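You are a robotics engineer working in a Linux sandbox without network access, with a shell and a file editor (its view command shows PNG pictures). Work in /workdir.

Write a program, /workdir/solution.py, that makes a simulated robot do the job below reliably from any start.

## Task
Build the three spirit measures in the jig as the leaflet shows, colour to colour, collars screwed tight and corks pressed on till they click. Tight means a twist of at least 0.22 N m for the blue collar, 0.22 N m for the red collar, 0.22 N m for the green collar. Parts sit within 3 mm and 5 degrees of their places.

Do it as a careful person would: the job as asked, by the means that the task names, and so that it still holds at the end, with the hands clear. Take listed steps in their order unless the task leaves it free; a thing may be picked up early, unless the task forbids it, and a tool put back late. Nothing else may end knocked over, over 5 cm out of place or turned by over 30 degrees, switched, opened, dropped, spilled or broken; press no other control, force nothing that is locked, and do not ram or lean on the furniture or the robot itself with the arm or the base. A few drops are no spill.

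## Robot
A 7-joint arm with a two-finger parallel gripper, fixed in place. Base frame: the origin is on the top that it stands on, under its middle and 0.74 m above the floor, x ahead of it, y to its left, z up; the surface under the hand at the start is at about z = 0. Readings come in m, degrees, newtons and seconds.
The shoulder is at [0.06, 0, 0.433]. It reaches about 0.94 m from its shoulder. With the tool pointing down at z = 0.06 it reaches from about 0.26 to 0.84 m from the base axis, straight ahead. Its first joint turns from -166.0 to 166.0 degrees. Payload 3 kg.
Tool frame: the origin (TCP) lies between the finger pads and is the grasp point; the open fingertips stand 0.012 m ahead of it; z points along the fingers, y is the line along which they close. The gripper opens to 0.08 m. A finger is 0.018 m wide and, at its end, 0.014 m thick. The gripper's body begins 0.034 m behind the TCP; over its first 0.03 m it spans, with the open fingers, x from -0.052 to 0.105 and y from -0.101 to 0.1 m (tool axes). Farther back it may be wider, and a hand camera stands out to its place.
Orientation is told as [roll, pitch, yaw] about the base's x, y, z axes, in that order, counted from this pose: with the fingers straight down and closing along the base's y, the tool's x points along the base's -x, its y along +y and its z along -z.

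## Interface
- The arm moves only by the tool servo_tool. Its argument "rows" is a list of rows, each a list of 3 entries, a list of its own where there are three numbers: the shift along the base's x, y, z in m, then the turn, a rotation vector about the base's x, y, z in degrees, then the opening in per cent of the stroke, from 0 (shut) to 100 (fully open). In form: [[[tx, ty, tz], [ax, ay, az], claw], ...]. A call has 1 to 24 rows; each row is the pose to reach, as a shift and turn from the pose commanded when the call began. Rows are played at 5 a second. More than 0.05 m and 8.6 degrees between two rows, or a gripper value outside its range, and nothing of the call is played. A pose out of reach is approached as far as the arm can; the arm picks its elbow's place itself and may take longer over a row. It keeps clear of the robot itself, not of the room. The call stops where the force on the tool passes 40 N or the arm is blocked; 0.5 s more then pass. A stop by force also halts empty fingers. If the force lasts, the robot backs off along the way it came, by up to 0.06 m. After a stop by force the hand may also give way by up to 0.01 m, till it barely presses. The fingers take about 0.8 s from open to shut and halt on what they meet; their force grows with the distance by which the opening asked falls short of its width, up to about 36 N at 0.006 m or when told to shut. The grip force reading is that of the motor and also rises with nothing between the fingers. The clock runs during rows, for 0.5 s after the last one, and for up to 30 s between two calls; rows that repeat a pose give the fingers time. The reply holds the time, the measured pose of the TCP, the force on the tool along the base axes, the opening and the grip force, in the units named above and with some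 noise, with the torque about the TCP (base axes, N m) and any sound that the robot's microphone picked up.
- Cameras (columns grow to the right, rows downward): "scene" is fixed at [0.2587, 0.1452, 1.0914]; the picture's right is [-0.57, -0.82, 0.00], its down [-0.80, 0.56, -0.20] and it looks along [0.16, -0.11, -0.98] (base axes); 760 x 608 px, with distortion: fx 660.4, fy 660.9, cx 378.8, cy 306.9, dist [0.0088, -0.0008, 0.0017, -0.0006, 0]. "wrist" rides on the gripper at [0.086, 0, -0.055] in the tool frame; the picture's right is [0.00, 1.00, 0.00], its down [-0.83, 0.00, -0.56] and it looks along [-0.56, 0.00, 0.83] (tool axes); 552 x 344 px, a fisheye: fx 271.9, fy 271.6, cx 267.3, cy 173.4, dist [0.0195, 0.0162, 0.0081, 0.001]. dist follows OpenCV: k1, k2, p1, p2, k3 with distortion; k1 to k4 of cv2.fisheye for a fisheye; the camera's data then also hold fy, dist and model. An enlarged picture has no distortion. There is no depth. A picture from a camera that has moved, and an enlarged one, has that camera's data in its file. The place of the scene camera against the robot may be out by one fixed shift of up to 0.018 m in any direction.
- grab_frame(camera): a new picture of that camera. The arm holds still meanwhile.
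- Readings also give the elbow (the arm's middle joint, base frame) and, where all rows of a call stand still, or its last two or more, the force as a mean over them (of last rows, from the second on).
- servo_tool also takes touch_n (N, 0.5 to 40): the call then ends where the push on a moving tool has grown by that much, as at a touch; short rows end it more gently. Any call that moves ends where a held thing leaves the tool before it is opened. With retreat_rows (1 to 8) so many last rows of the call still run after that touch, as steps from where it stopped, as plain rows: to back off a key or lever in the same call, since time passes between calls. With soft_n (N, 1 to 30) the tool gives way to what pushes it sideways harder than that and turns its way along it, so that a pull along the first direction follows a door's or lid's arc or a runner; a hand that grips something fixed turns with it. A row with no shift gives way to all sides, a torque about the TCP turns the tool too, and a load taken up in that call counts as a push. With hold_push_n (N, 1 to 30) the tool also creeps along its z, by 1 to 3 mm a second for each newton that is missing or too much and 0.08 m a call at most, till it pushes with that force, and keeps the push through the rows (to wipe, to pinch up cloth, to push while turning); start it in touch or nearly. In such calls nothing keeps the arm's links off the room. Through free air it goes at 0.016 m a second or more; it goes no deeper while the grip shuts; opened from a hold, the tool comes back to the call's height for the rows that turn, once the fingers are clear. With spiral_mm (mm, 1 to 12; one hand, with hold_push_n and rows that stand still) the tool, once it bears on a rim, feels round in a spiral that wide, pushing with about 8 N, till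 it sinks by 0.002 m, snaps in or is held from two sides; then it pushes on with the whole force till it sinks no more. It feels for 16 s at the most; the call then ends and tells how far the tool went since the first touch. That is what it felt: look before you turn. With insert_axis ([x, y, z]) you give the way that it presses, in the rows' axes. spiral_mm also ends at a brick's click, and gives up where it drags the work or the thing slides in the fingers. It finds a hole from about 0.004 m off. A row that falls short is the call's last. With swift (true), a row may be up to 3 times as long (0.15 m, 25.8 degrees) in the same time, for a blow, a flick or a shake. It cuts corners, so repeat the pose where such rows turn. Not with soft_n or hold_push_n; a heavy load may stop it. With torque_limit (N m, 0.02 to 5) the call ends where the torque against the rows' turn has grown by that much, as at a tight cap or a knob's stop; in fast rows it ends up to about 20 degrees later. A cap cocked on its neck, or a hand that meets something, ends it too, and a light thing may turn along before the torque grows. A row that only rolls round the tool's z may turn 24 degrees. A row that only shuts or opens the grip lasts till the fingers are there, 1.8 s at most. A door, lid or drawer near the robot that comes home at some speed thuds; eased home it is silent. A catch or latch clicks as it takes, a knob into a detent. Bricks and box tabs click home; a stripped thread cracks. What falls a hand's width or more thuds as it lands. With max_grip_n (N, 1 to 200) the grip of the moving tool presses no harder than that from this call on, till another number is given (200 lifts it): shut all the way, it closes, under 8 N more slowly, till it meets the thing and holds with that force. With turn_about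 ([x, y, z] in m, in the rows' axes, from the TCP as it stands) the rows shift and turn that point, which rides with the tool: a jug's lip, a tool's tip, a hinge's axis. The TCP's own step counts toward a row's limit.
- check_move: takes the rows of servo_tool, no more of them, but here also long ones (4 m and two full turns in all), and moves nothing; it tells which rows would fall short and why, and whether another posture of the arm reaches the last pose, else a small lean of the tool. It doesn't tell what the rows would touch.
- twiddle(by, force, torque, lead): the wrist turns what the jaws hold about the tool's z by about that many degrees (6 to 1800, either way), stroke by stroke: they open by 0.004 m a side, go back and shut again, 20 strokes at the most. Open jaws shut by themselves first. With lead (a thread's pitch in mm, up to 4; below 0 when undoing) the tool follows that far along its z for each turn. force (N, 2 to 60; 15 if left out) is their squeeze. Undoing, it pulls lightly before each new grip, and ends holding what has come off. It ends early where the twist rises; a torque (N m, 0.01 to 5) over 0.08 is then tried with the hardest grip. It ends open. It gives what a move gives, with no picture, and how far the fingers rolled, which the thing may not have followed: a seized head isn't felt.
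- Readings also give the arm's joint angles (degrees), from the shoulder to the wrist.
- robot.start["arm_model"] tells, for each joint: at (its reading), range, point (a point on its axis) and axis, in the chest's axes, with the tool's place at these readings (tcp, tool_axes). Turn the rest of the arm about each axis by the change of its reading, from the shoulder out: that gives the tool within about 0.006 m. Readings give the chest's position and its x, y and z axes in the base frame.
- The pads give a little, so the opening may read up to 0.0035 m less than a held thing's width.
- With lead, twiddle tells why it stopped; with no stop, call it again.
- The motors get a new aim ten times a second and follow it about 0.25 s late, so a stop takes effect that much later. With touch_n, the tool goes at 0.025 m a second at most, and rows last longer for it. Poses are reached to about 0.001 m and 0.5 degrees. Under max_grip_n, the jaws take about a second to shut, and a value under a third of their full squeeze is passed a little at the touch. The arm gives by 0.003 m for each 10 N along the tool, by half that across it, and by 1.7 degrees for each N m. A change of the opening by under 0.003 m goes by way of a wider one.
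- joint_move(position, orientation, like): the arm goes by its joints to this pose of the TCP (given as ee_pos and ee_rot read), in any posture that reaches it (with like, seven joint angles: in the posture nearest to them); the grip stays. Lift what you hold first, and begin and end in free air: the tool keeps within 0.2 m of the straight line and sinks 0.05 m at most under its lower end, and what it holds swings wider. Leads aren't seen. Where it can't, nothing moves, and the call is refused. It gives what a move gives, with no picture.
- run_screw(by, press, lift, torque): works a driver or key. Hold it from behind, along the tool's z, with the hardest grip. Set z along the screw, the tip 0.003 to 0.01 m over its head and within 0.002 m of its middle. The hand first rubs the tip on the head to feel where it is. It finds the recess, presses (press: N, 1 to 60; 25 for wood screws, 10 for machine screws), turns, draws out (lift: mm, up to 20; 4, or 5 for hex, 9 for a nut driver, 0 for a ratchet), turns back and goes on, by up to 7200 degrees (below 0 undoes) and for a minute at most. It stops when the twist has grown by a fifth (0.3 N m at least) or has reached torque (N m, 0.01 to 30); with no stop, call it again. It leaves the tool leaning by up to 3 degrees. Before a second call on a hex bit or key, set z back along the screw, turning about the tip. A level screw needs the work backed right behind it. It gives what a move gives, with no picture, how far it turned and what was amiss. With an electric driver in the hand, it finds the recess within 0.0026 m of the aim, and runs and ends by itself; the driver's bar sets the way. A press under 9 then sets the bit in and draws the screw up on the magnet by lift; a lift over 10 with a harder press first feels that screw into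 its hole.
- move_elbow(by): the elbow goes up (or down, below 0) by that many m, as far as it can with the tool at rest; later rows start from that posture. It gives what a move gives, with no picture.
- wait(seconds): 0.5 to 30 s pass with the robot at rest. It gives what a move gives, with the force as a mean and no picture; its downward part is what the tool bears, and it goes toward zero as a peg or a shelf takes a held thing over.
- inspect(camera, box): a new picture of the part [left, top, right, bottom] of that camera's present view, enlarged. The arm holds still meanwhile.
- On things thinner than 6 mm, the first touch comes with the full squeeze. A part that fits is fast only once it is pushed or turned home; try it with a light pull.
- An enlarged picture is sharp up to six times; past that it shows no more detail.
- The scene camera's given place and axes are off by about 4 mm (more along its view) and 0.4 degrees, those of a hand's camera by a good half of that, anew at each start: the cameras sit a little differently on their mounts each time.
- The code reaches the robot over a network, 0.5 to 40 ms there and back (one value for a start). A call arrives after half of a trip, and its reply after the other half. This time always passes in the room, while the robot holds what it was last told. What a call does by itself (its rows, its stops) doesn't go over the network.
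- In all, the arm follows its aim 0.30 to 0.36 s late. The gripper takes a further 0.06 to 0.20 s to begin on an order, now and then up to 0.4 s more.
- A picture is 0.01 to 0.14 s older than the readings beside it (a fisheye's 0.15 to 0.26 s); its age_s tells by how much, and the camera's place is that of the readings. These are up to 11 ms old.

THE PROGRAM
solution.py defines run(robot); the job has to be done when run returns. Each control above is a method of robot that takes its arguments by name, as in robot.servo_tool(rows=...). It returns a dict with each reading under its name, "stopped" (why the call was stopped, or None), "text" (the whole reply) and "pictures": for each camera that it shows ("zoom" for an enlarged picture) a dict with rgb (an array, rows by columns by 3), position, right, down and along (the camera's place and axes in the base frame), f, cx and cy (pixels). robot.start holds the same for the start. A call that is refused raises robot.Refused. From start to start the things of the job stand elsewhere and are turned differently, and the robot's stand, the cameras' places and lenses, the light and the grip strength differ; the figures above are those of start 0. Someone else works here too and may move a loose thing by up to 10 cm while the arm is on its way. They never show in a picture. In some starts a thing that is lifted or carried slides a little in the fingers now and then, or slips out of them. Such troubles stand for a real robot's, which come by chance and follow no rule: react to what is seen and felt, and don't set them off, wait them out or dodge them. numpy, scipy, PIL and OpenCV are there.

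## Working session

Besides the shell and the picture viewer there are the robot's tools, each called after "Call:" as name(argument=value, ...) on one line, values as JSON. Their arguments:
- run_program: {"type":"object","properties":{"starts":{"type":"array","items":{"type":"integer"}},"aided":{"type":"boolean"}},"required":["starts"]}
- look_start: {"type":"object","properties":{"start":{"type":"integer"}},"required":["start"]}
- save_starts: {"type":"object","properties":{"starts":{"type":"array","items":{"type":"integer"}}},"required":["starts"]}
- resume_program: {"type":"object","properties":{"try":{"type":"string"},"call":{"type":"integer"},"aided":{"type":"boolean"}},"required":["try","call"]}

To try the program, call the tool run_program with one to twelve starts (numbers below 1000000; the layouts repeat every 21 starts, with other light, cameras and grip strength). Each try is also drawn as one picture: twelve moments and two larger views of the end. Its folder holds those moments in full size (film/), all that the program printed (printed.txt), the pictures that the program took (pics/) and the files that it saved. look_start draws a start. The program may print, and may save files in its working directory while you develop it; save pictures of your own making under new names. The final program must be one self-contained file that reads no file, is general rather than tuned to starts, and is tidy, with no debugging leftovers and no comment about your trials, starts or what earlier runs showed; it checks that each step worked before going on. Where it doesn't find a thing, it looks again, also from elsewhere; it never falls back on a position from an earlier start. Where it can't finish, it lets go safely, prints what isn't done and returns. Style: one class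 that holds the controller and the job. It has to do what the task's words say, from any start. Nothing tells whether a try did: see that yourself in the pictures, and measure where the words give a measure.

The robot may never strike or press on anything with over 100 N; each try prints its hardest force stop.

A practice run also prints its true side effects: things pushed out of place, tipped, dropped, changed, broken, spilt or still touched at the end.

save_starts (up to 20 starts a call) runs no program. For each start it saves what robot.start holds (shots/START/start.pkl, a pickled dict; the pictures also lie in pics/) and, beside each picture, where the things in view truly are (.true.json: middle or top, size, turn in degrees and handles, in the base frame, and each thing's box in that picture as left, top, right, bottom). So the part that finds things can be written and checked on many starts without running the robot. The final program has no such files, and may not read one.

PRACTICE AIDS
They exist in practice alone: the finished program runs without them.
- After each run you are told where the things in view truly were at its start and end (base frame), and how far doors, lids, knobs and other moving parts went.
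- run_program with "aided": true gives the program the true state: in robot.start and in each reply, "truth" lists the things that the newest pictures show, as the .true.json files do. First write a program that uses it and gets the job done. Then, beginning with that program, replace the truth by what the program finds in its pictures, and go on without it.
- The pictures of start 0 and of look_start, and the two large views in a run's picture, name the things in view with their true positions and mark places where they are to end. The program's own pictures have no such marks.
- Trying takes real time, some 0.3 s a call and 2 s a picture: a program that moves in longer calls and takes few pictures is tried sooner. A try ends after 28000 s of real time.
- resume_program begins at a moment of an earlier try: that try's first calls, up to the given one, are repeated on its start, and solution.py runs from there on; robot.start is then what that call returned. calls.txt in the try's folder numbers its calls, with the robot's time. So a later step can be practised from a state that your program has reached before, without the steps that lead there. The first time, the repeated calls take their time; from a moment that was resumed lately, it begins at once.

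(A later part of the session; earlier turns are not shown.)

Call:
run_program(starts=[0])

```text
start 0: the program ran to its end; ended at 10 s after 6 calls; force stops 0; side effects: none; picture: runs/017_start0/film.png
truly, at the start (base frame, m): blue valve body middle [0.66, 0.263, 0.075], turned 61.0 degrees; seal ring middle [0.453, -0.079, 0.004], turned 134.0 degrees; plunger middle [0.832, 0.21, 0.013], turned 18.0 degrees; sight tube middle [0.273, -0.138, 0.022], turned -71.0 degrees; red valve body middle [0.614, 0.185, 0.082], turned -105.0 degrees; seal ring middle [0.563, 0.032, 0.004], turned 152.0 degrees; plunger middle [0.503, -0.003, 0.013], turned -3.0 degrees; sight tube middle [0.332, -0.256, 0.022], turned -150.0 degrees; spacer ring middle [0.171, -0.242, 0.011], turned 8.0 degrees; green valve body middle [0.697, 0.098, 0.075], turned 35.0 degrees; seal ring middle [0.486, 0.267, 0.004], turned 146.0 degrees; plunger middle [0.412, 0.194, 0.013], turned -152.0 degrees; sight tube middle [0.294, -0.326, 0.022], turned 22.0 degrees; blue collar middle [0.313, 0.169, 0.007], turned 29.0 degrees; blue cork middle [0.422, -0.171, 0.015], turned -133.0 degrees; red collar middle [0.532, -0.127, 0.007], turned 142.0 degrees
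truly, at the end (base frame, m): blue valve body middle [0.66, 0.263, 0.075], turned 61.0 degrees; seal ring middle [0.453, -0.079, 0.004], turned 134.0 degrees; plunger middle [0.832, 0.21, 0.013], turned 18.0 degrees; sight tube middle [0.273, -0.138, 0.022], turned -71.0 degrees; red valve body middle [0.614, 0.185, 0.082], turned -105.0 degrees; seal ring middle [0.563, 0.032, 0.004], turned 152.0 degrees; plunger middle [0.503, -0.003, 0.013], turned -3.0 degrees; sight tube middle [0.332, -0.256, 0.022], turned -150.0 degrees; spacer ring middle [0.171, -0.242, 0.011], turned 8.0 degrees; green valve body middle [0.697, 0.098, 0.075], turned 35.0 degrees; seal ring middle [0.486, 0.267, 0.004], turned 146.0 degrees; plunger middle [0.412, 0.194, 0.013], turned -152.0 degrees; blue collar middle [0.313, 0.169, 0.007], turned 29.0 degrees; blue cork middle [0.422, -0.171, 0.015], turned -133.0 degrees; red collar middle [0.532, -0.127, 0.007], turned 142.0 degrees; red cork middle [0.402, -0.402, 0.015], turned 96.0 degrees
EXC 6 ValueError('setting an array element with a sequence. The requested array has an inhomogeneous shape after 1 dimensions. The detected shape was (3,) + inhomogeneous part.') (794, 'jig_bearings')
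real 15 s cpu 9
```

```bash
cd /workdir/dev && wc -l src/* && cat src/10_geometry.py src/20_arm.py
```

```text
  183 src/10_geometry.py
   61 src/20_arm.py
  212 src/30_vision.py
  116 src/40_parts.py
    9 src/45_consts.py
  179 src/50_motion.py
  110 src/60_looking.py
  253 src/70_job.py
 1123 total
"""Builds three spirit measures in their jig, in the order of the leaflet.

Lengths are in metres and angles in degrees; the tables of shapes are in millimetres.
"""

from types import SimpleNamespace as Record

import cv2
import numpy as np
from scipy.ndimage import maximum_filter
from scipy.sparse.csgraph import shortest_path
from scipy.spatial import cKDTree
from scipy.spatial.transform import Rotation

MM = 1e-3
X, Y, Z = 0, 1, 2
UP = np.array([0.0, 0.0, 1.0])
ORIGIN = np.zeros(3)
UPRIGHT = np.eye(3)
FINGERS_DOWN = np.diag([-1.0, 1.0, -1.0])


# ---------------------------------------------------------------- geometry

def unit(v):
    return v / (np.linalg.norm(v, axis=-1, keepdims=True) + 1e-12)


def turn(vector):
    return Rotation.from_rotvec(vector, degrees=True).as_matrix()


def turn_between(start, end):
    return Rotation.from_matrix(end @ start.T).as_rotvec(degrees=True)


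def spin(axis, degrees):
    """Rotations about one coordinate axis, for one angle or an array of them."""
    angle = np.radians(degrees)
    i, j = (axis + 1) % 3, (axis + 2) % 3
    R = np.zeros(np.shape(angle) + (3, 3))
    R[..., axis, axis] = 1
    R[..., i, i] = R[..., j, j] = np.cos(angle)
    R[..., j, i] = np.sin(angle)
    R[..., i, j] = -np.sin(angle)
    return R


def heading(direction):
    return np.degrees(np.arctan2(direction[Y], direction[X]))


def lean(R):
    return np.degrees(np.arccos(np.clip(R[Z, Z], -1, 1)))


def tool_axes(yaw, tilt=0):
    """Fingers down and closing level; a positive tilt raises the camera's side."""
    return spin(Z, yaw) @ spin(Y, tilt) @ FINGERS_DOWN


def table_grid(xs, ys, z=0.0):
    return np.stack(np.broadcast_arrays(xs[:, None], ys[None, :], z), -1)


def gap_to_boxes(points, boxes):
    """Signed distance from each point to the nearest of some axis-aligned boxes."""
    gap = np.full(points.shape[:-1], np.inf)
    for low, high in boxes:
        d = np.maximum(low - points, points - high)
        gap = np.minimum(gap, np.linalg.norm(np.maximum(d, 0), axis=-1) + np.minimum(d.max(-1), 0))
    return gap


def behind_boxes(points, eye, boxes):
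    hidden = np.zeros(points.shape[:-1], bool)
    inverse = 1 / (eye - points + 1e-12)
    for low, high in boxes:
        a, b = (low - points) * inverse, (high - points) * inverse
        enter, leave = np.minimum(a, b).max(-1), np.maximum(a, b).min(-1)
        hidden |= (enter < leave) & (leave > 0) & (enter < 1)
    return hidden


def box_edges(box):
    for axis in range(3):
        a, b = (axis + 1) % 3, (axis + 2) % 3
        for i, j in np.ndindex(2, 2):
            edge = box.copy()
            edge[:, a], edge[:, b] = box[i, a], box[j, b]
            yield edge


def along_line(start, end, spacing):
    count = int(np.linalg.norm(end - start) / spacing) + 2
    return np.linspace(start, end, count)


def circle(radius, z, spacing):
    a = np.linspace(0, 2 * np.pi, int(2 * np.pi * radius / spacing) + 4, endpoint=False)
    return np.column_stack([radius * np.cos(a), radius * np.sin(a), np.full_like(a, z)])


# ---------------------------------------------------------------- shapes

def make_shape(profile=None, boxes=(), marks=(), clear=False, edged=True):
    """A solid: a (radius, height) profile turned about z, boxes, and lines printed on it."""
    shape = Record(profile=None, boxes=[np.array(box, float) * MM for box in boxes], clear=clear)
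    edges = [edge for box in shape.boxes for edge in box_edges(box)]
    shape.lines = (edges if edged else []) + [np.array(mark, float) * MM for mark in marks]
    skin = [along_line(*edge, 12 * MM) for edge in edges]
    if profile is not None:
        shape.profile = np.array(profile, float) * MM
        shape.radius, shape.height = shape.profile.max(axis=0)
        section = np.zeros((1800, 260), np.uint8)
        cv2.fillPoly(section, [np.round(np.array(profile) * 10 + 10).astype(np.int32)], 1)
        shape.section = cv2.erode(section, np.ones((5, 5), np.uint8)).astype(bool)
        for start, end in zip(shape.profile[1:-1], shape.profile[2:]):
            skin += [circle(r, z, 10 * MM) for r, z in along_line(start, end, 12 * MM)[:-1]]
    shape.skin = np.vstack(skin)
    return shape


def body_shape(top):
    profile = [(0, 0), (15, 0), (15, 9), (11.4, 9), (11.4, 40), (20, 48), (20, 58), (14.25, 58),
               (14.25, 72), (12.3, 74), (3.6, 74), (3.6, top - 1.3), (2.4, top), (0, top)]
    return make_shape(profile, [[(15, -4, 0.5), (44, 4, 8)], [(-44, -4, 0.5), (-15, 4, 8)]])


def jig_shape():
    boxes, marks = [[(-63.75, -150.5, 0), (49.3, 150.5, 8)]], []
    for y in SOCKET_Y.values():
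        boxes.append([(-32, y - 29, 8), (32, y + 29, 21.5)])
        label = [(-61.2, y - 42.4, 8), (-47.9, y - 42.4, 8), (-47.9, y + 42.4, 8), (-61.2, y + 42.4, 8)]
        marks += zip(label, label[1:])
    return make_shape(None, boxes, marks)


def hand_boxes(width):
    """The gripper in the tool frame: its housing with the camera, and the fingers."""
    housing = [[(-22, -101, -55), (22, 101, -34)], [(-32, -102, -135), (32, 102, -50)],
               [(-53, -32, -110), (-20, 32, -45)], [(70, -16, -90), (114, 16, -44)],
               [(30, -8, -115), (100, 8, -72)], [(-48, -48, -170), (48, 48, -105)]]
    half = width / MM / 2
    fingers = []
    for inner, outer, back, front, depth in ((0, 15, -10, 12, 9), (3, 22, -22, -6, 10), (5, 27, -36, -18, 11)):
        fingers.append([(-depth, half + inner, back), (depth, half + outer, front)])
        fingers.append([(-depth, -half - outer, back), (depth, -half - inner, front)])
    return np.array(housing + fingers) * MM


def placed(shape, p, R, **more):
    return Record(shape=shape, p=np.array(p, float), R=R, **more)


def skin_of(thing):
    return thing.shape.skin @ thing.R.T + thing.p


SOCKET_Y = {"blue": 94, "red": 0, "green": -94}
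JIG = jig_shape()
JIG_FLOOR = 8 * MM
SHAPES = {
    "body": body_shape(149),
    "seal": make_shape([(15, 0), (19.5, 0), (19.5, 8), (15, 8)]),
    "plunger": make_shape([(4.4, 0), (11.4, 0), (11.4, 4), (7.4, 4), (7.4, 26), (4.4, 26)]),
    "tube": make_shape([(15.1, 0), (18, 0), (18, 44), (15.1, 44)], clear=True),
    "spacer": make_shape([(10.8, 0), (14.3, 0), (14.3, 6), (18, 6), (18, 21), (10.8, 21)]),
    "collar": make_shape([(4.35, 0), (21.7, 0), (21.7, 11), (17, 14), (4.35, 14)]),
    "cork": make_shape([(4.4, 0), (12.5, 0), (12.5, 8), (10.5, 8), (9.2, 30), (4.4, 30)]),
}
TALL_BODY = body_shape(164)
BODY_WITHOUT_BAR = make_shape(SHAPES["body"].profile / MM)
SHEET = [(3, -210, 0), (3, 210, 0), (300, 210, 0), (300, -210, 0)]
LEAFLET = make_shape(None, [[(0, -212, -180), (302, 212, 0)]], zip(SHEET, SHEET[1:] + SHEET[:1]), edged=False)
LEAFLET_SLOPE = 61.5
ROBOT_STAND = make_shape(None, [[(-200, -135, 0), (150, 210, 102)], [(-100, -95, 100), (135, 95, 200)],
                                [(-5, -65, 200), (125, 65, 480)], [(-200, 130, 100), (-120, 210, 1500)]])
WALLS = make_shape(None, [[(470, -900, 0), (900, 900, 1500)], [(-500, 630, 0), (900, 900, 1500)],
                          [(-500, -900, 0), (900, -630, 1500)]])
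UNSEEN_PARTS = make_shape(None, [[(-300, -630, 0), (470, 630, 170)], [(330, -300, 0), (470, 300, 280)]])


# ---------------------------------------------------------------- the arm

SHOULDER = np.array([0.06, 0.0, 0.433])
UPPER_ARM = np.array([0.0825, 0.0, 0.316])
FOREARM = np.array([-0.0825, 0.0, 0.384])
WRIST_OFFSET, TOOL_LENGTH = 0.088, 0.207
JOINT_LOW = np.array([-160, -95, -160, 46, -160, -29, -203])
JOINT_HIGH = np.array([160, 95, 160, 171, 160, 175, 113])
ROLLS = np.arange(JOINT_LOW[6], JOINT_HIGH[6], 3.0)
LINK_RADII = np.array([0.085, 0.07, 0.07, 0.07, 0.065, 0.065, 0.06])


def arm_pose(q):
    """TCP position, tool axes and the centres of spheres round the links, for rows of joint angles."""
    upper = spin(Z, q[:, 0]) @ spin(Y, q[:, 1]) @ spin(Z, q[:, 2])
    fore = upper @ spin(Y, q[:, 3])
    hand = fore @ spin(Z, q[:, 4]) @ spin(Y, q[:, 5])
    elbow = SHOULDER + upper @ UPPER_ARM
    wrist = elbow + fore @ FOREARM
    flange = wrist - WRIST_OFFSET * hand[:, :, X]
    links = [elbow + share * (wrist - elbow) for share in (0, 0.3, 0.55, 0.8)]
    links += [wrist + 0.06 * hand[:, :, Y], wrist - 0.06 * hand[:, :, Y], flange]
    return flange + TOOL_LENGTH * hand[:, :, Z], hand @ spin(Z, q[:, 6]), np.stack(links, 1)


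def strain(q):
    """How awkward postures are; infinite where they don't exist or leave the joints' range."""
    room = np.minimum(q - JOINT_LOW, JOINT_HIGH - q) / [15, 15, 15, 10, 15, 12, 20]
    cost = (np.maximum(1 - room, 0) ** 2).sum(-1) + (q[..., 2] / 70) ** 2 + 0.3 * np.sin(np.radians(q[..., 4] / 2)) ** 2
    return np.where((room >= 0).all(-1), cost, np.inf)


def postures(p, R):
    """Joint angles for a tool pose: one row for each roll of the last joint and each bend of the wrist."""
    roll, bend = np.tile(ROLLS, 2), np.repeat([1, -1], len(ROLLS))
    hand = R @ spin(Z, -roll)
    reach = p - TOOL_LENGTH * R[:, Z] + WRIST_OFFSET * hand[:, :, X] - SHOULDER
    a, b = np.linalg.norm(UPPER_ARM), np.linalg.norm(FOREARM)
    with np.errstate(invalid="ignore"):
        q4 = np.arccos(((reach ** 2).sum(1) - a * a - b * b) / (2 * a * b))
        q4 = np.degrees(q4 + np.arcsin(UPPER_ARM[X] / a) - np.arcsin(FOREARM[X] / b))
        in_fore = spin(Y, -q4) @ UPPER_ARM + FOREARM
        in_hand = np.einsum("nij,ni->nj", hand, reach)
        q6 = bend * np.arccos(in_fore[:, Z] / np.hypot(in_hand[:, X], in_hand[:, Z]))
        q6 = (np.degrees(q6 + np.arctan2(-in_hand[:, X], in_hand[:, Z])) + 90) % 360 - 90
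    across = np.einsum("nij,nj->ni", spin(Y, q6), in_hand) * np.sign(in_fore[:, :1])
    q5 = np.degrees(np.arctan2(-across[:, Y], across[:, X]))
    upper = hand @ spin(Y, -q6) @ spin(Z, -q5) @ spin(Y, -q4)
    ways = []
    for side in (1, -1):
        shoulder = [np.arctan2(side * upper[:, Y, Z], side * upper[:, X, Z]),
                    side * np.arccos(np.clip(upper[:, Z, Z], -1, 1)),
                    np.arctan2(side * upper[:, Z, Y], -side * upper[:, Z, X])]
        ways.append(np.column_stack([*np.degrees(shoulder), q4, q5, q6, roll]))
    return np.where((strain(ways[0]) <= strain(ways[1]))[:, None], *ways)


def joint_distance(a, b):
    return np.linalg.norm((a - b) * [1, 1, 0.7, 1, 0.7, 0.6, 0.3], axis=-1)
```

```bash
cd /workdir/dev && cat src/30_vision.py src/40_parts.py src/45_consts.py
```

```text
# ---------------------------------------------------------------- pictures

def make_view(picture, hand=None):
    """A picture with its camera and, as its grain, the doubled direction of its edges."""
    rgb = picture["rgb"].astype(np.float32)
    smooth = cv2.GaussianBlur(rgb, (0, 0), 0.8)
    tone = np.log(smooth + 30)
    du, dv = (cv2.Sobel(tone, -1, i, 1 - i, scale=1 / 8) for i in (1, 0))
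    uu, vv, uv = (cv2.GaussianBlur(m.sum(-1), (0, 0), 1.2) for m in (du * du, dv * dv, du * dv))
    return Record(
        rgb=rgb, smooth=smooth, grain=np.dstack([uu - vv, 2 * uv]) / (uu + vv + 0.02 ** 2)[..., None], hand=hand,
        eye=np.array(picture["position"], float), size=np.array(rgb.shape[1::-1]),
        axes=np.column_stack([picture[name] for name in ("right", "down", "along")]).astype(float),
        focal=np.array([picture["f"], picture.get("fy", picture["f"])]),
        centre=np.array([picture["cx"], picture["cy"]]), model=picture.get("model"), dist=picture.get("dist"))


def changed(record, **fields):
    return Record(**{**vars(record), **fields})


def remounted(view, mount):
    """The view with its camera shifted and turned in its own axes, and its focal length scaled."""
    return changed(view, eye=view.eye + view.axes @ mount[:3], axes=view.axes @ turn(mount[3:6]),
                   focal=view.focal * (1 + mount[6]))


def project(view, points):
    x, y, z = np.moveaxis((points - view.eye) @ view.axes, -1, 0)
    k = view.dist
    if view.model == "fisheye":
        r = np.hypot(x, y) + 1e-12
        angle = np.arctan2(r, z)
        s = angle ** 2
        scale = angle * (1 + s * (k[0] + s * (k[1] + s * (k[2] + s * k[3])))) / r
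        a, b = x * scale, y * scale
    else:
        a, b = x / np.maximum(z, 1e-4), y / np.maximum(z, 1e-4)
        if view.model:
            s = np.minimum(a * a + b * b, 4)
            scale = 1 + s * (k[0] + s * (k[1] + s * k[4]))
            a, b = (a * scale + 2 * k[2] * a * b + k[3] * (s + 2 * a * a),
                    b * scale + 2 * k[3] * a * b + k[2] * (s + 2 * b * b))
    return np.stack([a, b], -1) * view.focal + view.centre


def in_frame(view, uv):
    return np.all((uv > 2) & (uv < view.size - 3), axis=-1)


def sample(image, uv):
    flat = uv.reshape(-1, uv.shape[-2], 2).astype(np.float32)
    values = cv2.remap(image, flat, None, cv2.INTER_LINEAR, borderMode=cv2.BORDER_REPLICATE)
    return values.reshape(uv.shape[:-1] + image.shape[2:])


def behind(thing, points, eye):
    """Which of the points the thing hides from the eye."""
    shape, points, eye = thing.shape, (points - thing.p) @ thing.R, (eye - thing.p) @ thing.R
    hidden = behind_boxes(points, eye, [box + np.array([[0.1], [-0.1]]) * MM for box in shape.boxes])
    if shape.profile is not None and not shape.clear:
        steps = np.cumsum(np.linspace(0.5, 3, 60)) * MM
        rays = points[..., None, :] + unit(eye - points)[..., None, :] * steps[:, None]
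        r = np.clip(np.hypot(rays[..., X], rays[..., Y]) * 1e4 + 10.5, 13, 259).astype(int)
        z = np.clip(rays[..., Z] * 1e4 + 10.5, 0, 1799).astype(int)
        hidden |= shape.section[z, r].any(axis=-1)
    return hidden


def in_sight(view, points, others=()):
    seen = in_frame(view, project(view, points))
    if view.hand is not None:
        p, R, width = view.hand
        boxes = np.delete(hand_boxes(width), [3, 4], axis=0) + np.array([[-1], [1]]) * MM
        seen &= ~behind_boxes((points - p) @ R, (view.eye - p) @ R, boxes)
    for other in others:
        seen &= ~behind(other, points, view.eye)
    return seen


def outline(shape, eye, spacing):
    """Points on the edges and the silhouette of a shape, with their tangents, all in its own frame."""
    lines, points, tangents = list(shape.lines), [], []
    if shape.profile is not None:
        bearing, distance = np.arctan2(eye[Y], eye[X]), np.hypot(eye[X], eye[Y]) + 1e-9
        for (r0, z0), (r1, z1) in zip(shape.profile, np.roll(shape.profile, -1, axis=0)):
            if r0 == 0:
                continue
            points.append(circle(r0, z0, spacing))
            tangents.append(unit(np.cross(UP, points[-1])))
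            if z1 - z0 > 2.5 * MM:
                cosine = (r0 + (eye[Z] - z0) * (r1 - r0) / (z1 - z0)) / distance
                for a in bearing + np.array([1, -1]) * np.arccos(cosine) if abs(cosine) < 1 else ():
                    lines.append(np.array([[r * np.cos(a), r * np.sin(a), z] for r, z in ((r0, z0), (r1, z1))]))
    for start, end in lines:
        marks = along_line(start, end, spacing)
        points.append((marks[1:] + marks[:-1]) / 2)
        tangents.append(np.tile(unit(end - start), (len(marks) - 1, 1)))
    return np.vstack(points), np.vstack(tangents)


def edges_in_view(view, thing, spacing, others=()):
    """The thing's visible edge points in its own frame, their pixels and their normals in the picture."""
    points, tangents = outline(thing.shape, (view.eye - thing.p) @ thing.R, spacing)
    world = points @ thing.R.T + thing.p
    seen = in_sight(view, world, [thing, *others])
    uv = project(view, world[seen])
    along = project(view, world[seen] + tangents[seen] @ thing.R.T * 1e-4) - uv
    return points[seen], uv, unit(along)[:, ::-1] * [1, -1]


def edge_offsets(view, uv, normals, reach):
    """How far along each normal the picture shows an edge, and how surely."""
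    offsets = np.arange(-reach - 1, reach + 1.01, 0.5)
    line = uv[:, None] + normals[:, None] * offsets[:, None]
    sideways = normals[:, None, ::-1] * [1, -1]
    tones = sum(sample(view.smooth, line + s * sideways) for s in (-1.5, 0, 1.5)) / 3
    tones /= tones.mean(axis=1, keepdims=True) + 30
    slope = np.linalg.norm(tones[:, 2:] - tones[:, :-2], axis=-1)
    left, middle, right, offsets = slope[:, :-2], slope[:, 1:-1], slope[:, 2:], offsets[2:-2]
    peaks = (middle >= left) & (middle > right)
    merit = peaks * middle / (middle + 0.06) * np.exp(-0.5 * (offsets / reach) ** 2)
    rows, best = np.arange(len(uv)), merit.argmax(axis=1)
    left, middle, right = left[rows, best], middle[rows, best], right[rows, best]
    found = offsets[best] + 0.25 * np.clip((right - left) / (2 * middle - left - right + 1e-9), -1, 1)
    return found, peaks[rows, best] * middle ** 2 / (middle ** 2 + 0.025 ** 2)


def fit_pose(views, thing, doubt, reach=10, spacing=1.2 * MM, others=()):
    """The thing moved so that its edges lie on those in the views.

    doubt tells how far off each shift and turn (base axes) may be; seven more entries free the camera's mount.
    The result's support is the share of its edges that the views show.
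    """
    doubt = np.pad(np.array(doubt, float), (0, 13 - len(doubt)))
    free = np.flatnonzero(doubt)

    def posed(x):
        x = x * doubt
        return changed(thing, p=thing.p + x[:3], R=turn(x[3:6]) @ thing.R, mount=x[6:], support=0.0)

    def pixels(x, seen):
        trial = posed(x)
        return np.concatenate([(project(remounted(view, trial.mount), points @ trial.R.T + trial.p) * normals).sum(1)
                               for view, points, normals in seen])

    x = np.zeros(13)
    for reach in [*np.geomspace(reach, 2.5, 2 + int(np.log(reach / 2.5) / 0.4)), 2.5]:
        trial, seen, found = posed(x), [], []
        for view in views:
            points, uv, normals = edges_in_view(remounted(view, trial.mount), trial, spacing, others)
            if len(points) > 10:
                seen.append((view, points, normals))
                found.append(edge_offsets(view, uv, normals, reach))
        if not seen:
            return trial
        (gap, weight), now = np.hstack(found), pixels(x, seen)
        J = np.column_stack([(pixels(x + 0.01 * np.eye(13)[i], seen) - now) / 0.01 for i in free])
        step = np.zeros(len(free))
        for _ in range(5):
            w = 0.1 * weight / (1 + ((gap - J @ step) / (0.25 * reach)) ** 2) ** 2
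            step = np.linalg.solve(J.T @ (J * w[:, None]) + np.eye(len(free)), J.T @ (w * gap) - x[free])
        x[free] += step
    return changed(posed(x), support=float(np.mean(weight * (np.abs(gap - J @ step) < 1.5))))


def slide_over_table(view, thing, radius, spacing, others=()):
    """The thing at the place within the radius where its edges match the view best."""
    points, _, normals = edges_in_view(view, thing, spacing, others)
    if len(points) < 12:
        return changed(thing, match=0.0)
    step = 2.2 * np.linalg.norm(thing.p - view.eye) / view.focal[X]
    steps = np.arange(-int(radius / step), int(radius / step) + 1) * step
    shifts = table_grid(steps, steps).reshape(-1, 3)
    uv = project(view, points @ thing.R.T + thing.p + shifts[:, None])
    expected = np.column_stack([normals[:, 0] ** 2 - normals[:, 1] ** 2, 2 * normals.prod(axis=1)])
    match = ((sample(view.grain, uv) * expected).sum(-1) * in_frame(view, uv)).mean(axis=1)
    return changed(thing, p=thing.p + shifts[match.argmax()], match=float(match.max()))


def contrast(rgb):
    tone = np.log(rgb + 30)
    tone = 2 * tone - tone.mean(-1, keepdims=True)
    return (cv2.GaussianBlur(tone, (0, 0), 0.7) - cv2.GaussianBlur(tone, (0, 0), 6)).astype(np.float32)


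def match_jig(view):
    """The pose at which the jig's dark plate, pale blocks and coloured labels best fit the view."""
    step, half = 4 * MM, 0.17
    floor = table_grid(np.arange(-0.3, 0.9, step), np.arange(-0.8, 0.9, step), 0.015)
    plan = contrast(sample(view.rgb, project(view, floor))) * in_sight(view, floor)[..., None].astype(np.float32)
    energy = (plan ** 2).sum(-1)
    around = table_grid(*[np.arange(-half, half + MM, step)] * 2)
    best = Record(match=-1.0)
    for yaw in range(0, 360, 4):
        x, y, _ = np.moveaxis(around @ spin(Z, yaw) / MM, -1, 0)
        paint = np.zeros(x.shape + (3,), np.float32) + (170, 160, 130)
        paint[(x > -64) & (x < 49) & (abs(y) < 150)] = (75, 78, 85)
        for middle, label in zip(SOCKET_Y.values(), ((80, 110, 190), (180, 70, 65), (80, 150, 80))):
            side = abs(y - middle)
            paint[(abs(x) < 32) & (side < 29) & (side > 5) & (abs(x) + side > 22)] = (190, 188, 165)
            paint[(x > -62) & (x < -48) & (side < 42)] = label
        mask = ((x > -75) & (x < 60) & (abs(y) < 160)).astype(np.float32)
        template = contrast(paint) * mask[..., None]
        spread = np.sqrt(np.maximum(cv2.matchTemplate(energy, mask, cv2.TM_CCORR), 0) + 5)
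        match = cv2.matchTemplate(plan, template, cv2.TM_CCORR) / spread / np.linalg.norm(template)
        if match.max() > best.match:
            corner = floor[np.unravel_index(match.argmax(), match.shape)]
            best = placed(JIG, [corner[X] + half, corner[Y] + half, 0], spin(Z, yaw), match=float(match.max()))
    return best


# ---------------------------------------------------------------- the parts

COLOURS = tuple(SOCKET_Y)
LEAFLET_STEPS = [("body", COLOURS), ("seal", COLOURS), ("plunger", COLOURS), ("tube", COLOURS),
                 ("spacer", ("red",)), ("collar", COLOURS), ("cork", COLOURS)]

# grip: height of the TCP on the part; width: between the pads there; seat: its height on the short body;
# paint: a ring (radius, height) on the part and the tints that it may have; badge: a ring in its own colour.
KINDS = {
    "body": Record(grip=125, width=7.2, seat=0, paint=(17, 58), tints=COLOURS, badge=(17, 58)),
    "seal": Record(grip=13.5, width=39, seat=59, paint=(17.2, 8), tints=("orange",), badge=None),
    "plunger": Record(grip=28, width=14.8, seat=74, paint=(6, 26), tints=("pale",), badge=None),
    "tube": Record(grip=47, width=36, seat=67, paint=(16.5, 44), tints=("pale",), badge=None),
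    "spacer": Record(grip=26, width=36, seat=89.5, paint=(14.5, 21), tints=("pale",), badge=None),
    "collar": Record(grip=13.5, width=43.4, seat=111, paint=(12, 14), tints=COLOURS, badge=(12, 14)),
    "cork": Record(grip=26, width=19.8, seat=125, paint=(6.8, 30), tints=("tan",), badge=(11.7, 8)),
}
SPACER_RISE = 15 * MM

# Log ratios against the table (red over green, blue over yellow): washed out by glare, and at their richest.
TINTS = {"pale": [(-0.03, 0.08), (-0.12, 0.27)], "tan": [(0.1, -0.2), (0.18, -0.35)],
         "orange": [(0.4, -0.42), (0.6, -1.0)], "red": [(0.35, -0.07), (1.3, -0.6)],
         "green": [(-0.22, 0.09), (-0.85, -0.08)], "blue": [(-0.16, 0.45), (-0.65, 1.15)]}


def make_part(kind, colour, p, R):
    shape = TALL_BODY if (kind, colour) == ("body", "red") else SHAPES[kind]
    return placed(shape, p, R, kind=kind, colour=colour if KINDS[kind].badge else None)


def middle_of(thing):
    return thing.p + thing.R[:, Z] * thing.shape.height / 2


def tint_of(view, thing, ring, others=()):
    """The tint of a ring on the thing, against the table round it."""
    tones = []
    for points in (circle(*np.multiply(ring, MM), 1.5 * MM) @ thing.R.T + thing.p,
                   circle(thing.shape.radius + 14 * MM, 0, 3 * MM) + thing.p * [1, 1, 0]):
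        points = points[in_sight(view, points, [thing, *others])]
        if len(points) < 3:
            return np.full(2, np.nan)
        tones.append(np.log(np.median(sample(view.rgb, project(view, points)), axis=0) + 8))
    red, green, blue = tones[0] - tones[1]
    return np.array([red - green, blue - (red + green) / 2])


def tint_misfit(tint, name):
    faint, rich = np.array(TINTS[name])
    share = np.clip((tint - faint) @ (rich - faint) / np.sum((rich - faint) ** 2), 0, 1)
    return np.nan_to_num(np.linalg.norm(tint - faint - share * (rich - faint)), nan=0.3)


def recognise(views, spot, radius, others, kinds=KINDS):
    """The upright part that explains best what the views show near a spot of the table."""
    best = Record(score=-np.inf)
    for kind in kinds:
        tall = kind == "body"
        guess = placed(BODY_WITHOUT_BAR if tall else SHAPES[kind], spot, UPRIGHT)
        sightings = []
        for view in views:
            found = slide_over_table(view, guess, radius * (1.6 if tall else 1), 3 * MM, others)
            tint = tint_of(view, found, KINDS[kind].paint, others)
            misfit = min(tint_misfit(tint, name) for name in KINDS[kind].tints)
            sightings.append(changed(found, view=view, score=found.match - 1.5 * max(misfit - 0.06, 0)))
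        sightings = sorted(sightings, key=lambda sighting: -sighting.score)[:2]
        score = np.mean([sighting.score for sighting in sightings]) + 0.08 * tall
        if score > best.score:
            best = Record(kind=kind, score=score, sightings=sightings)
    first, colour = best.sightings[0], None
    if KINDS[best.kind].badge:
        tints = [np.nan_to_num(tint_of(s.view, s, KINDS[best.kind].badge, others)) for s in best.sightings]
        colour = max(COLOURS, key=lambda name: unit(np.array(TINTS[name][1])) @ np.sum(tints, axis=0))
    part = make_part(best.kind, colour, np.mean([sighting.p for sighting in best.sightings], axis=0), UPRIGHT)
    if best.kind == "body":
        turns = [changed(first, shape=part.shape, R=spin(Z, yaw)) for yaw in range(0, 180, 4)]
        part.R = max(turns, key=lambda turned: slide_over_table(first.view, turned, 0, 3 * MM, others).match).R
    return changed(part, score=best.score)


def busy_spots(views, floor, fixtures):
    """Points of a grid on the table round which the views show edges of many directions."""
    free = np.all([gap_to_boxes((floor - f.p) @ f.R, f.shape.boxes) > 8 * MM for f in fixtures], axis=0)
    total, count = 0, 0
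    for view in views:
        seen = (in_sight(view, floor, fixtures) & free).astype(np.float32)
        grain = sample(view.grain, project(view, floor)) * seen[..., None]
        straight = np.linalg.norm(cv2.GaussianBlur(grain, (0, 0), 3.5), axis=-1)
        total = total + seen * (cv2.GaussianBlur(np.linalg.norm(grain, axis=-1), (0, 0), 3.5) - straight)
        count = count + seen
    busy = cv2.GaussianBlur(total / np.maximum(count, 1), (0, 0), 2)
    return floor[(busy == maximum_filter(busy, 9)) & (busy > 0.15)] * [1, 1, 0]


def views_of(spot, views, others):
    """The views that show the table round a spot, nearest first."""
    ring = spot + circle(0.025, 0.02, 0.02)
    return sorted((view for view in views if in_sight(view, ring, others).mean() > 0.75),
                  key=lambda view: np.linalg.norm(view.eye - spot))


def find_parts(views, floor, fixtures):
    """All upright parts that the views show on the table, the surest first."""
    found = []
    for spot in busy_spots(views, floor, fixtures):
        showing = views_of(spot, views, fixtures)[:3]
        if showing:
            found.append(recognise(showing, spot, 0.026, fixtures))
    parts = []
    for part in sorted(found, key=lambda part: -part.score):
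        room = min(gap_to_boxes((part.p - f.p) @ f.R, f.shape.boxes) for f in fixtures)
        if part.score > 0.45 and room > 5 * MM and all(np.linalg.norm(part.p - other.p) > 0.03 for other in parts):
            parts.append(part)
    return parts


FULL_OPENING = 0.08
CAMERA_PITCH = 29
MOUNT_DOUBT = [3 * MM, 3 * MM, 5 * MM, 0.4, 0.4, 0.4, 0.005]
SURVEY_AIMS = [(0.18, -0.38), (-0.08, -0.38), (-0.08, -0.13), (0.17, -0.13),
               (0.17, 0.13), (-0.08, 0.13), (-0.08, 0.38), (0.18, 0.38)]
COLLAR_TORQUE = 0.3
THREAD_PITCH = 1.25
```

```bash
cd /workdir/dev && cat src/50_motion.py src/60_looking.py
```

```text
# ---------------------------------------------------------------- the controller and the job

class MeasureBuilder:
    """Drives the arm, keeps a model of the table and works through the leaflet."""

    def __init__(self, robot):
        self.robot = robot
        self.random = np.random.default_rng(1)
        self.stand = placed(ROBOT_STAND, ORIGIN, UPRIGHT)
        self.fixtures = [self.stand]
        self.jig = None
        self.loose = []
        self.stacks = {colour: [] for colour in SOCKET_Y}
        self.load = None
        self.mount = np.zeros(7)
        self.note(robot.start)
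        self.opening = min(self.width, FULL_OPENING)
        lens = make_view(robot.grab_frame(camera="wrist")["pictures"]["wrist"])
        self.lens = changed(lens, eye=(lens.eye - self.p) @ self.R, axes=self.R.T @ lens.axes)

    # ------------------------------------------------------------ moving

    def note(self, reply):
        self.reply = reply
        self.p = np.array(reply["ee_pos"], float)
        self.R = Rotation.from_euler("xyz", reply["ee_rot"], degrees=True).as_matrix() @ FINGERS_DOWN
        self.joints = np.array(reply["joint angles"], float)
        self.width = reply["gripper_width"]

    def row(self, shift=ORIGIN, swing=ORIGIN):
        return [shift.tolist(), swing.tolist(), float(100 * self.opening / FULL_OPENING)]

    def servo(self, p, R=None, step=0.03, **options):
        """Moves the tool along a straight line; tells whether the robot ended the move early."""
        shift, swing = p - self.p, ORIGIN if R is None else turn_between(self.R, R)
        count = min(23, int(max(np.linalg.norm(shift) / step, np.linalg.norm(swing) / 8)) + 1)
        rows = [self.row(shift * share, swing * share) for share in np.arange(1, count + 1) / count]
        self.note(self.robot.servo_tool(rows=rows + rows[-1:], **options))
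        self.check_load()
        return bool(self.reply["stopped"])

    def move(self, p, R=None, step=0.03):
        """A straight move that has to arrive."""
        if self.servo(p, R, step):
            raise RuntimeError(f"a move was stopped: {self.reply['stopped']}")
        if np.linalg.norm(p - self.p) > 6 * MM:
            raise RuntimeError("a move fell short")

    def settle(self, p, R, tolerance):
        """Creeps up on a pose, since the joints stick a little."""
        for _ in range(15):
            error, twist = p - self.p, turn_between(self.R, R)
            if np.hypot(error[X], error[Y]) < tolerance and abs(error[Z]) < 2 * tolerance and max(abs(twist)) < 0.6:
                return
            if self.servo(self.p + error / 2, turn(twist / 2) @ self.R):
                raise RuntimeError(f"a move was stopped: {self.reply['stopped']}")

    def set_opening(self, opening):
        self.opening = opening
        self.note(self.robot.servo_tool(rows=[self.row()] * 2))

    def check_load(self):
        if self.load is not None and self.width < self.load.width - 3 * MM:
            kind, self.load = self.load.kind, None
            raise RuntimeError(f"the {kind} slipped out of the fingers")

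    # ------------------------------------------------------------ planning

    def parts(self):
        return self.loose + [part for stack in self.stacks.values() for part in stack]

    def clearance(self, q, width, ignore=(), with_load=True):
        """For each row of joint angles, how far the arm, the hand and its load stay from everything else."""
        p, R, links = arm_pose(q)
        boxes = hand_boxes(width)
        hand = np.vstack([along_line(*edge, 15 * MM) for box in boxes for edge in box_edges(box)])
        load = skin_of(self.load) if with_load and self.load is not None else np.empty((0, 3))
        points = np.vstack([hand, load]) @ R.transpose(0, 2, 1) + p[:, None]
        at_tip = np.r_[hand[:, Z] > -25 * MM, np.ones(len(load))]
        gap = (points[..., Z] + 15 * MM * at_tip).min(axis=1)
        for fixture in self.fixtures:
            solid = fixture.shape.boxes
            gap = np.minimum(gap, gap_to_boxes((points - fixture.p) @ fixture.R, solid).min(axis=1))
            gap = np.minimum(gap, (gap_to_boxes((links - fixture.p) @ fixture.R, solid) - LINK_RADII).min(axis=1))
        others = [skin_of(part) for part in self.parts() if not any(part is skipped for skipped in ignore)]
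        if others:
            others = cKDTree(np.vstack(others))
            gap = np.minimum(gap, (others.query(links)[0] - LINK_RADII).min(axis=1))
            if len(load):
                gap = np.minimum(gap, others.query(points[:, len(hand):])[0].min(axis=1) - 3 * MM)
            for i, near in enumerate(others.query_ball_point(p - 0.05 * R[:, :, Z], 0.17)):
                gap[i] = gap_to_boxes((others.data[near] - p[i]) @ R[i], boxes).min(initial=gap[i])
        return gap

    def rank(self, options, width, ignore=(), wanted=20 * MM, with_load=True):
        """The options whose path of poses the arm can follow without touching anything, best first."""
        feasible = []
        for option in options:
            q = np.stack([postures(p, R) for p, R in option.path])
            cost = strain(q).max(axis=0) + np.nan_to_num(joint_distance(q[0], self.joints)) / 150
            if np.isfinite(cost.min()):
                q = q[:, cost.argmin()]
                gap = self.clearance(q, width, ignore, with_load).min()
                if gap > 2 * MM:
                    cost = option.cost + cost.min() + 6 * max(1 - gap / wanted, 0) ** 2
                    feasible.append(changed(option, joints=q[0], gap=gap, cost=cost))
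        return sorted(feasible, key=lambda option: option.cost)

    def waypoints(self, start, goal):
        """Postures to pass through: above both ends of a journey, and scattered between them."""
        points = []
        for end in (start, goal):
            (p,), (R,), _ = arm_pose(end[None])
            inward = np.array([SHOULDER[X] - p[X], -p[Y], 0])
            inward -= 0.5 * unit(inward)
            for rise, share in ((0.05, 0), (0.1, 0), (0.16, 0), (0.08, 0.3), (0.16, 0.3), (0.25, 0.5), (0.25, 1)):
                q = postures(p + rise * UP + share * inward, R)
                q = q[np.isfinite(strain(q))]
                if len(q):
                    points.append(q[joint_distance(q, end).argmin()])
        shares = self.random.uniform(0, 1, (40, 1))
        scattered = start + shares * (goal - start) + self.random.normal(0, [20, 20, 20, 20, 25, 20, 20], (40, 7))
        return np.vstack([*points, np.clip(scattered, JOINT_LOW, JOINT_HIGH)])

    def route(self, goal):
        """The shortest chain of postures to the goal that keeps clear of everything, or None."""
        nodes = np.vstack([self.joints, goal, self.waypoints(self.joints, goal)])
        ends, end_gaps = arm_pose(nodes[:2])[0], self.clearance(nodes[:2], self.width)

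        def clear(q):
            away = np.linalg.norm(arm_pose(q)[0][:, None] - ends, axis=-1)
            needed = (np.minimum(0.6 * end_gaps, end_gaps - MM) + 0.15 * away).min(axis=1)
            return self.clearance(q, self.width) >= np.minimum(needed, 0.05)

        nodes = nodes[clear(nodes)]
        lengths = joint_distance(nodes[:, None], nodes[None]) + 10
        checked = set()
        for _ in range(150):
            distances, before = shortest_path(lengths, directed=False, indices=1, return_predecessors=True)
            if not np.isfinite(distances[0]):
                break
            chain = [0]
            while chain[-1] != 1:
                chain.append(before[chain[-1]])
            for a, b in zip(chain, chain[1:]):
                if (a, b) not in checked:
                    if not clear(np.linspace(nodes[a], nodes[b], int(lengths[a, b] / 2.5))).all():
                        lengths[a, b] = lengths[b, a] = np.inf
                        break
                    checked.add((a, b))
            else:
                return nodes[chain]
        return None

    def follow(self, chain):
        """Goes through the postures in hops short enough to stay on the lines between them."""
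        for start, end in zip(chain, chain[1:]):
            for q in np.linspace(start, end, int(joint_distance(start, end) / 60) + 2)[1:]:
                (p,), (R,), _ = arm_pose(q[None])
                angles = Rotation.from_matrix(R @ FINGERS_DOWN).as_euler("xyz", degrees=True)
                self.note(self.robot.joint_move(position=p.tolist(), orientation=angles.tolist(), like=q.tolist()))
                self.check_load()
                if self.reply["stopped"]:
                    raise RuntimeError(f"a move was stopped: {self.reply['stopped']}")
                if joint_distance(self.joints, q) > 30:
                    return False
        return True

    def go_to_best(self, ranked):
        """Travels to the start of the first option that can be reached, and returns that option or None."""
        for option in ranked[:8]:
            chain = self.route(option.joints)
            try:
                if chain is not None and self.follow(chain):
                    return option
            except self.robot.Refused:
                continue
        return None

    # ------------------------------------------------------------ looking

    def rest(self):
        self.note(self.robot.wait(seconds=0.7))
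        self.check_load()

    def zoom(self, target, span):
        """An enlarged wrist picture, taken at rest, that shows about span to each side of the target."""
        self.rest()
        target = (target - self.p) @ self.R
        half = self.lens.focal[X] * np.arctan(span / np.linalg.norm(target - self.lens.eye))
        half = np.clip(half, 30, self.lens.size[Y] / 2)
        middle = np.clip(project(self.lens, target), half, self.lens.size - half)
        box = [int(edge) for edge in (*(middle - half), *(middle + half))]
        view = make_view(self.robot.inspect(camera="wrist", box=box)["pictures"]["zoom"], (self.p, self.R, self.width))
        return remounted(changed(view, eye=self.p + self.R @ self.lens.eye, axes=self.R @ self.lens.axes), self.mount)

    def look_at(self, target, distance, span, slants=(0, 15, 30), bearings=range(0, 360, 30)):
        """A picture of the target from a distance, in a list that stays empty if the camera can't get there."""
        options = []
        for slant in slants:
            for bearing in bearings:
                R = tool_axes(bearing, CAMERA_PITCH - slant)
                eye = target + distance * spin(Z, bearing) @ spin(Y, -slant) @ UP
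                hidden = behind(self.stand, target + circle(0.05, 0.01, 0.04), eye).mean()
                options.append(Record(path=[(eye - R @ self.lens.eye, R)], cost=abs(slant - slants[0]) / 20 + 4 * hidden))
        ranked = self.rank(options, self.width, wanted=0.06)
        return [self.zoom(target, span)] if self.go_to_best([o for o in ranked if o.gap > 0.015]) else []

    def on_table(self, x, y, z=0.0):
        return self.jig.p + self.jig.R @ [x, y, z]

    def jig_bearings(self, *turns):
        return heading(self.jig.R[:, X]) + np.array(turns)

    def find_jig(self):
        """Finds the jig in the scene picture, or else from elsewhere, and confirms it from above."""
        self.move(np.r_[self.p[:Z], 0.45])
        for attempt in range(6):
            scene = make_view(self.robot.grab_frame(camera="scene")["pictures"]["scene"])
            guess = match_jig(scene)
            if guess.match < 0.55:
                wrist = make_view(self.robot.grab_frame(camera="wrist")["pictures"]["wrist"])
                guess = max(guess, match_jig(wrist), key=lambda jig: jig.match)
            if guess.match > 0.55:
                self.fixtures = [self.stand, placed(WALLS, guess.p, guess.R), placed(UNSEEN_PARTS, guess.p, guess.R)]
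                aim = guess.p
            else:
                self.fixtures = [self.stand]
                aim = spin(Z, 25 * (-1) ** attempt) @ (scene.eye - scene.axes[:, Z] * scene.eye[Z] / scene.axes[Z, Z])
                aim = 0.42 * unit(aim)
            for view in self.look_at(aim, 0.5, 0.25):
                jig = match_jig(view)
                if jig.match > 0.5:
                    self.jig = fit_pose([view], jig, [5 * MM, 5 * MM, 0, 0, 0, 3], 8, 3 * MM, [self.stand])
                    self.fixtures = [self.stand, placed(WALLS, jig.p, jig.R), placed(UNSEEN_PARTS, jig.p, jig.R)]
                    return view
        raise RuntimeError("the jig was not found")

    def find_leaflet(self):
        for bearings in self.jig_bearings((0, -25, 25), (-50, 50), (-90, 90)):
            for view in self.look_at(self.on_table(0.33, 0, 0.1), 0.5, 0.3, (30, 15), bearings):
                guesses = [placed(LEAFLET, self.on_table(0.26, 0), spin(Z, yaw) @ spin(Y, -LEAFLET_SLOPE))
                           for yaw in self.jig_bearings(*np.arange(-10, 10.1, 1.25))]
                leaflet = max((slide_over_table(view, guess, 0.11, 15 * MM) for guess in guesses), key=lambda g: g.match)
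                if leaflet.match > 0.5:
                    return leaflet
        raise RuntimeError("the leaflet was not found")

    def table_floor(self):
        return table_grid(np.arange(-0.35, 0.46, 4 * MM), np.arange(-0.62, 0.62, 4 * MM), 0.012) @ self.jig.R.T + self.jig.p

    def survey(self, slants=(0, 15, 30)):
        """Pictures of the whole table from above."""
        views = []
        for x, y in SURVEY_AIMS:
            outward = self.on_table(x, y) - SHOULDER * [1, 1, 0]
            aim = self.on_table(x, y) + unit(outward) * max(0.24 - np.linalg.norm(outward), 0)
            views += self.look_at(aim, 0.46, 0.24, slants)
        return views

    def update_loose(self, views):
        """Replaces what is known of the loose parts by what the views show, where they show the table."""
        found = find_parts(views, self.table_floor(), self.fixtures)
        unseen = [part for part in self.loose if not views_of(part.p, views, self.fixtures)
                  and all(np.linalg.norm(part.p - other.p) > 0.03 for other in found)]
        self.loose = found + unseen

    def calibrate(self, far_view):
        """Measures the jig's place and the camera's mount together, from all sides."""
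        views = [far_view]
        for side, y in ((0, 0.04), (90, -0.04), (180, -0.04), (270, 0.04)):
            bearings = self.jig_bearings(side, side - 25, side + 25)
            views += (self.look_at(self.on_table(0, y), 0.2, 0.125, (25, 10), bearings)
                      or self.look_at(self.on_table(0, y), 0.33, 0.17, (15, 0, 30), bearings))
        others = [self.stand] + [part for part in self.loose if np.linalg.norm(part.p - self.jig.p) < 0.25]
        fit = fit_pose(views, self.jig, [6 * MM, 6 * MM, 0, 0, 0, 2, *MOUNT_DOUBT], 30, 2.5 * MM, others)
        if len(views) < 4 or fit.support < 0.5:
            raise RuntimeError("the jig could not be measured")
        self.fixtures[0] = fit
        self.jig, self.mount = fit, fit.mount

    def take_stock(self):
        far_view = self.find_jig()
        leaflet = self.find_leaflet()
        views = self.survey()
        self.fixtures = [self.jig, self.stand, placed(WALLS, self.jig.p, self.jig.R), leaflet]
        self.update_loose(views)
        self.calibrate(far_view)
```

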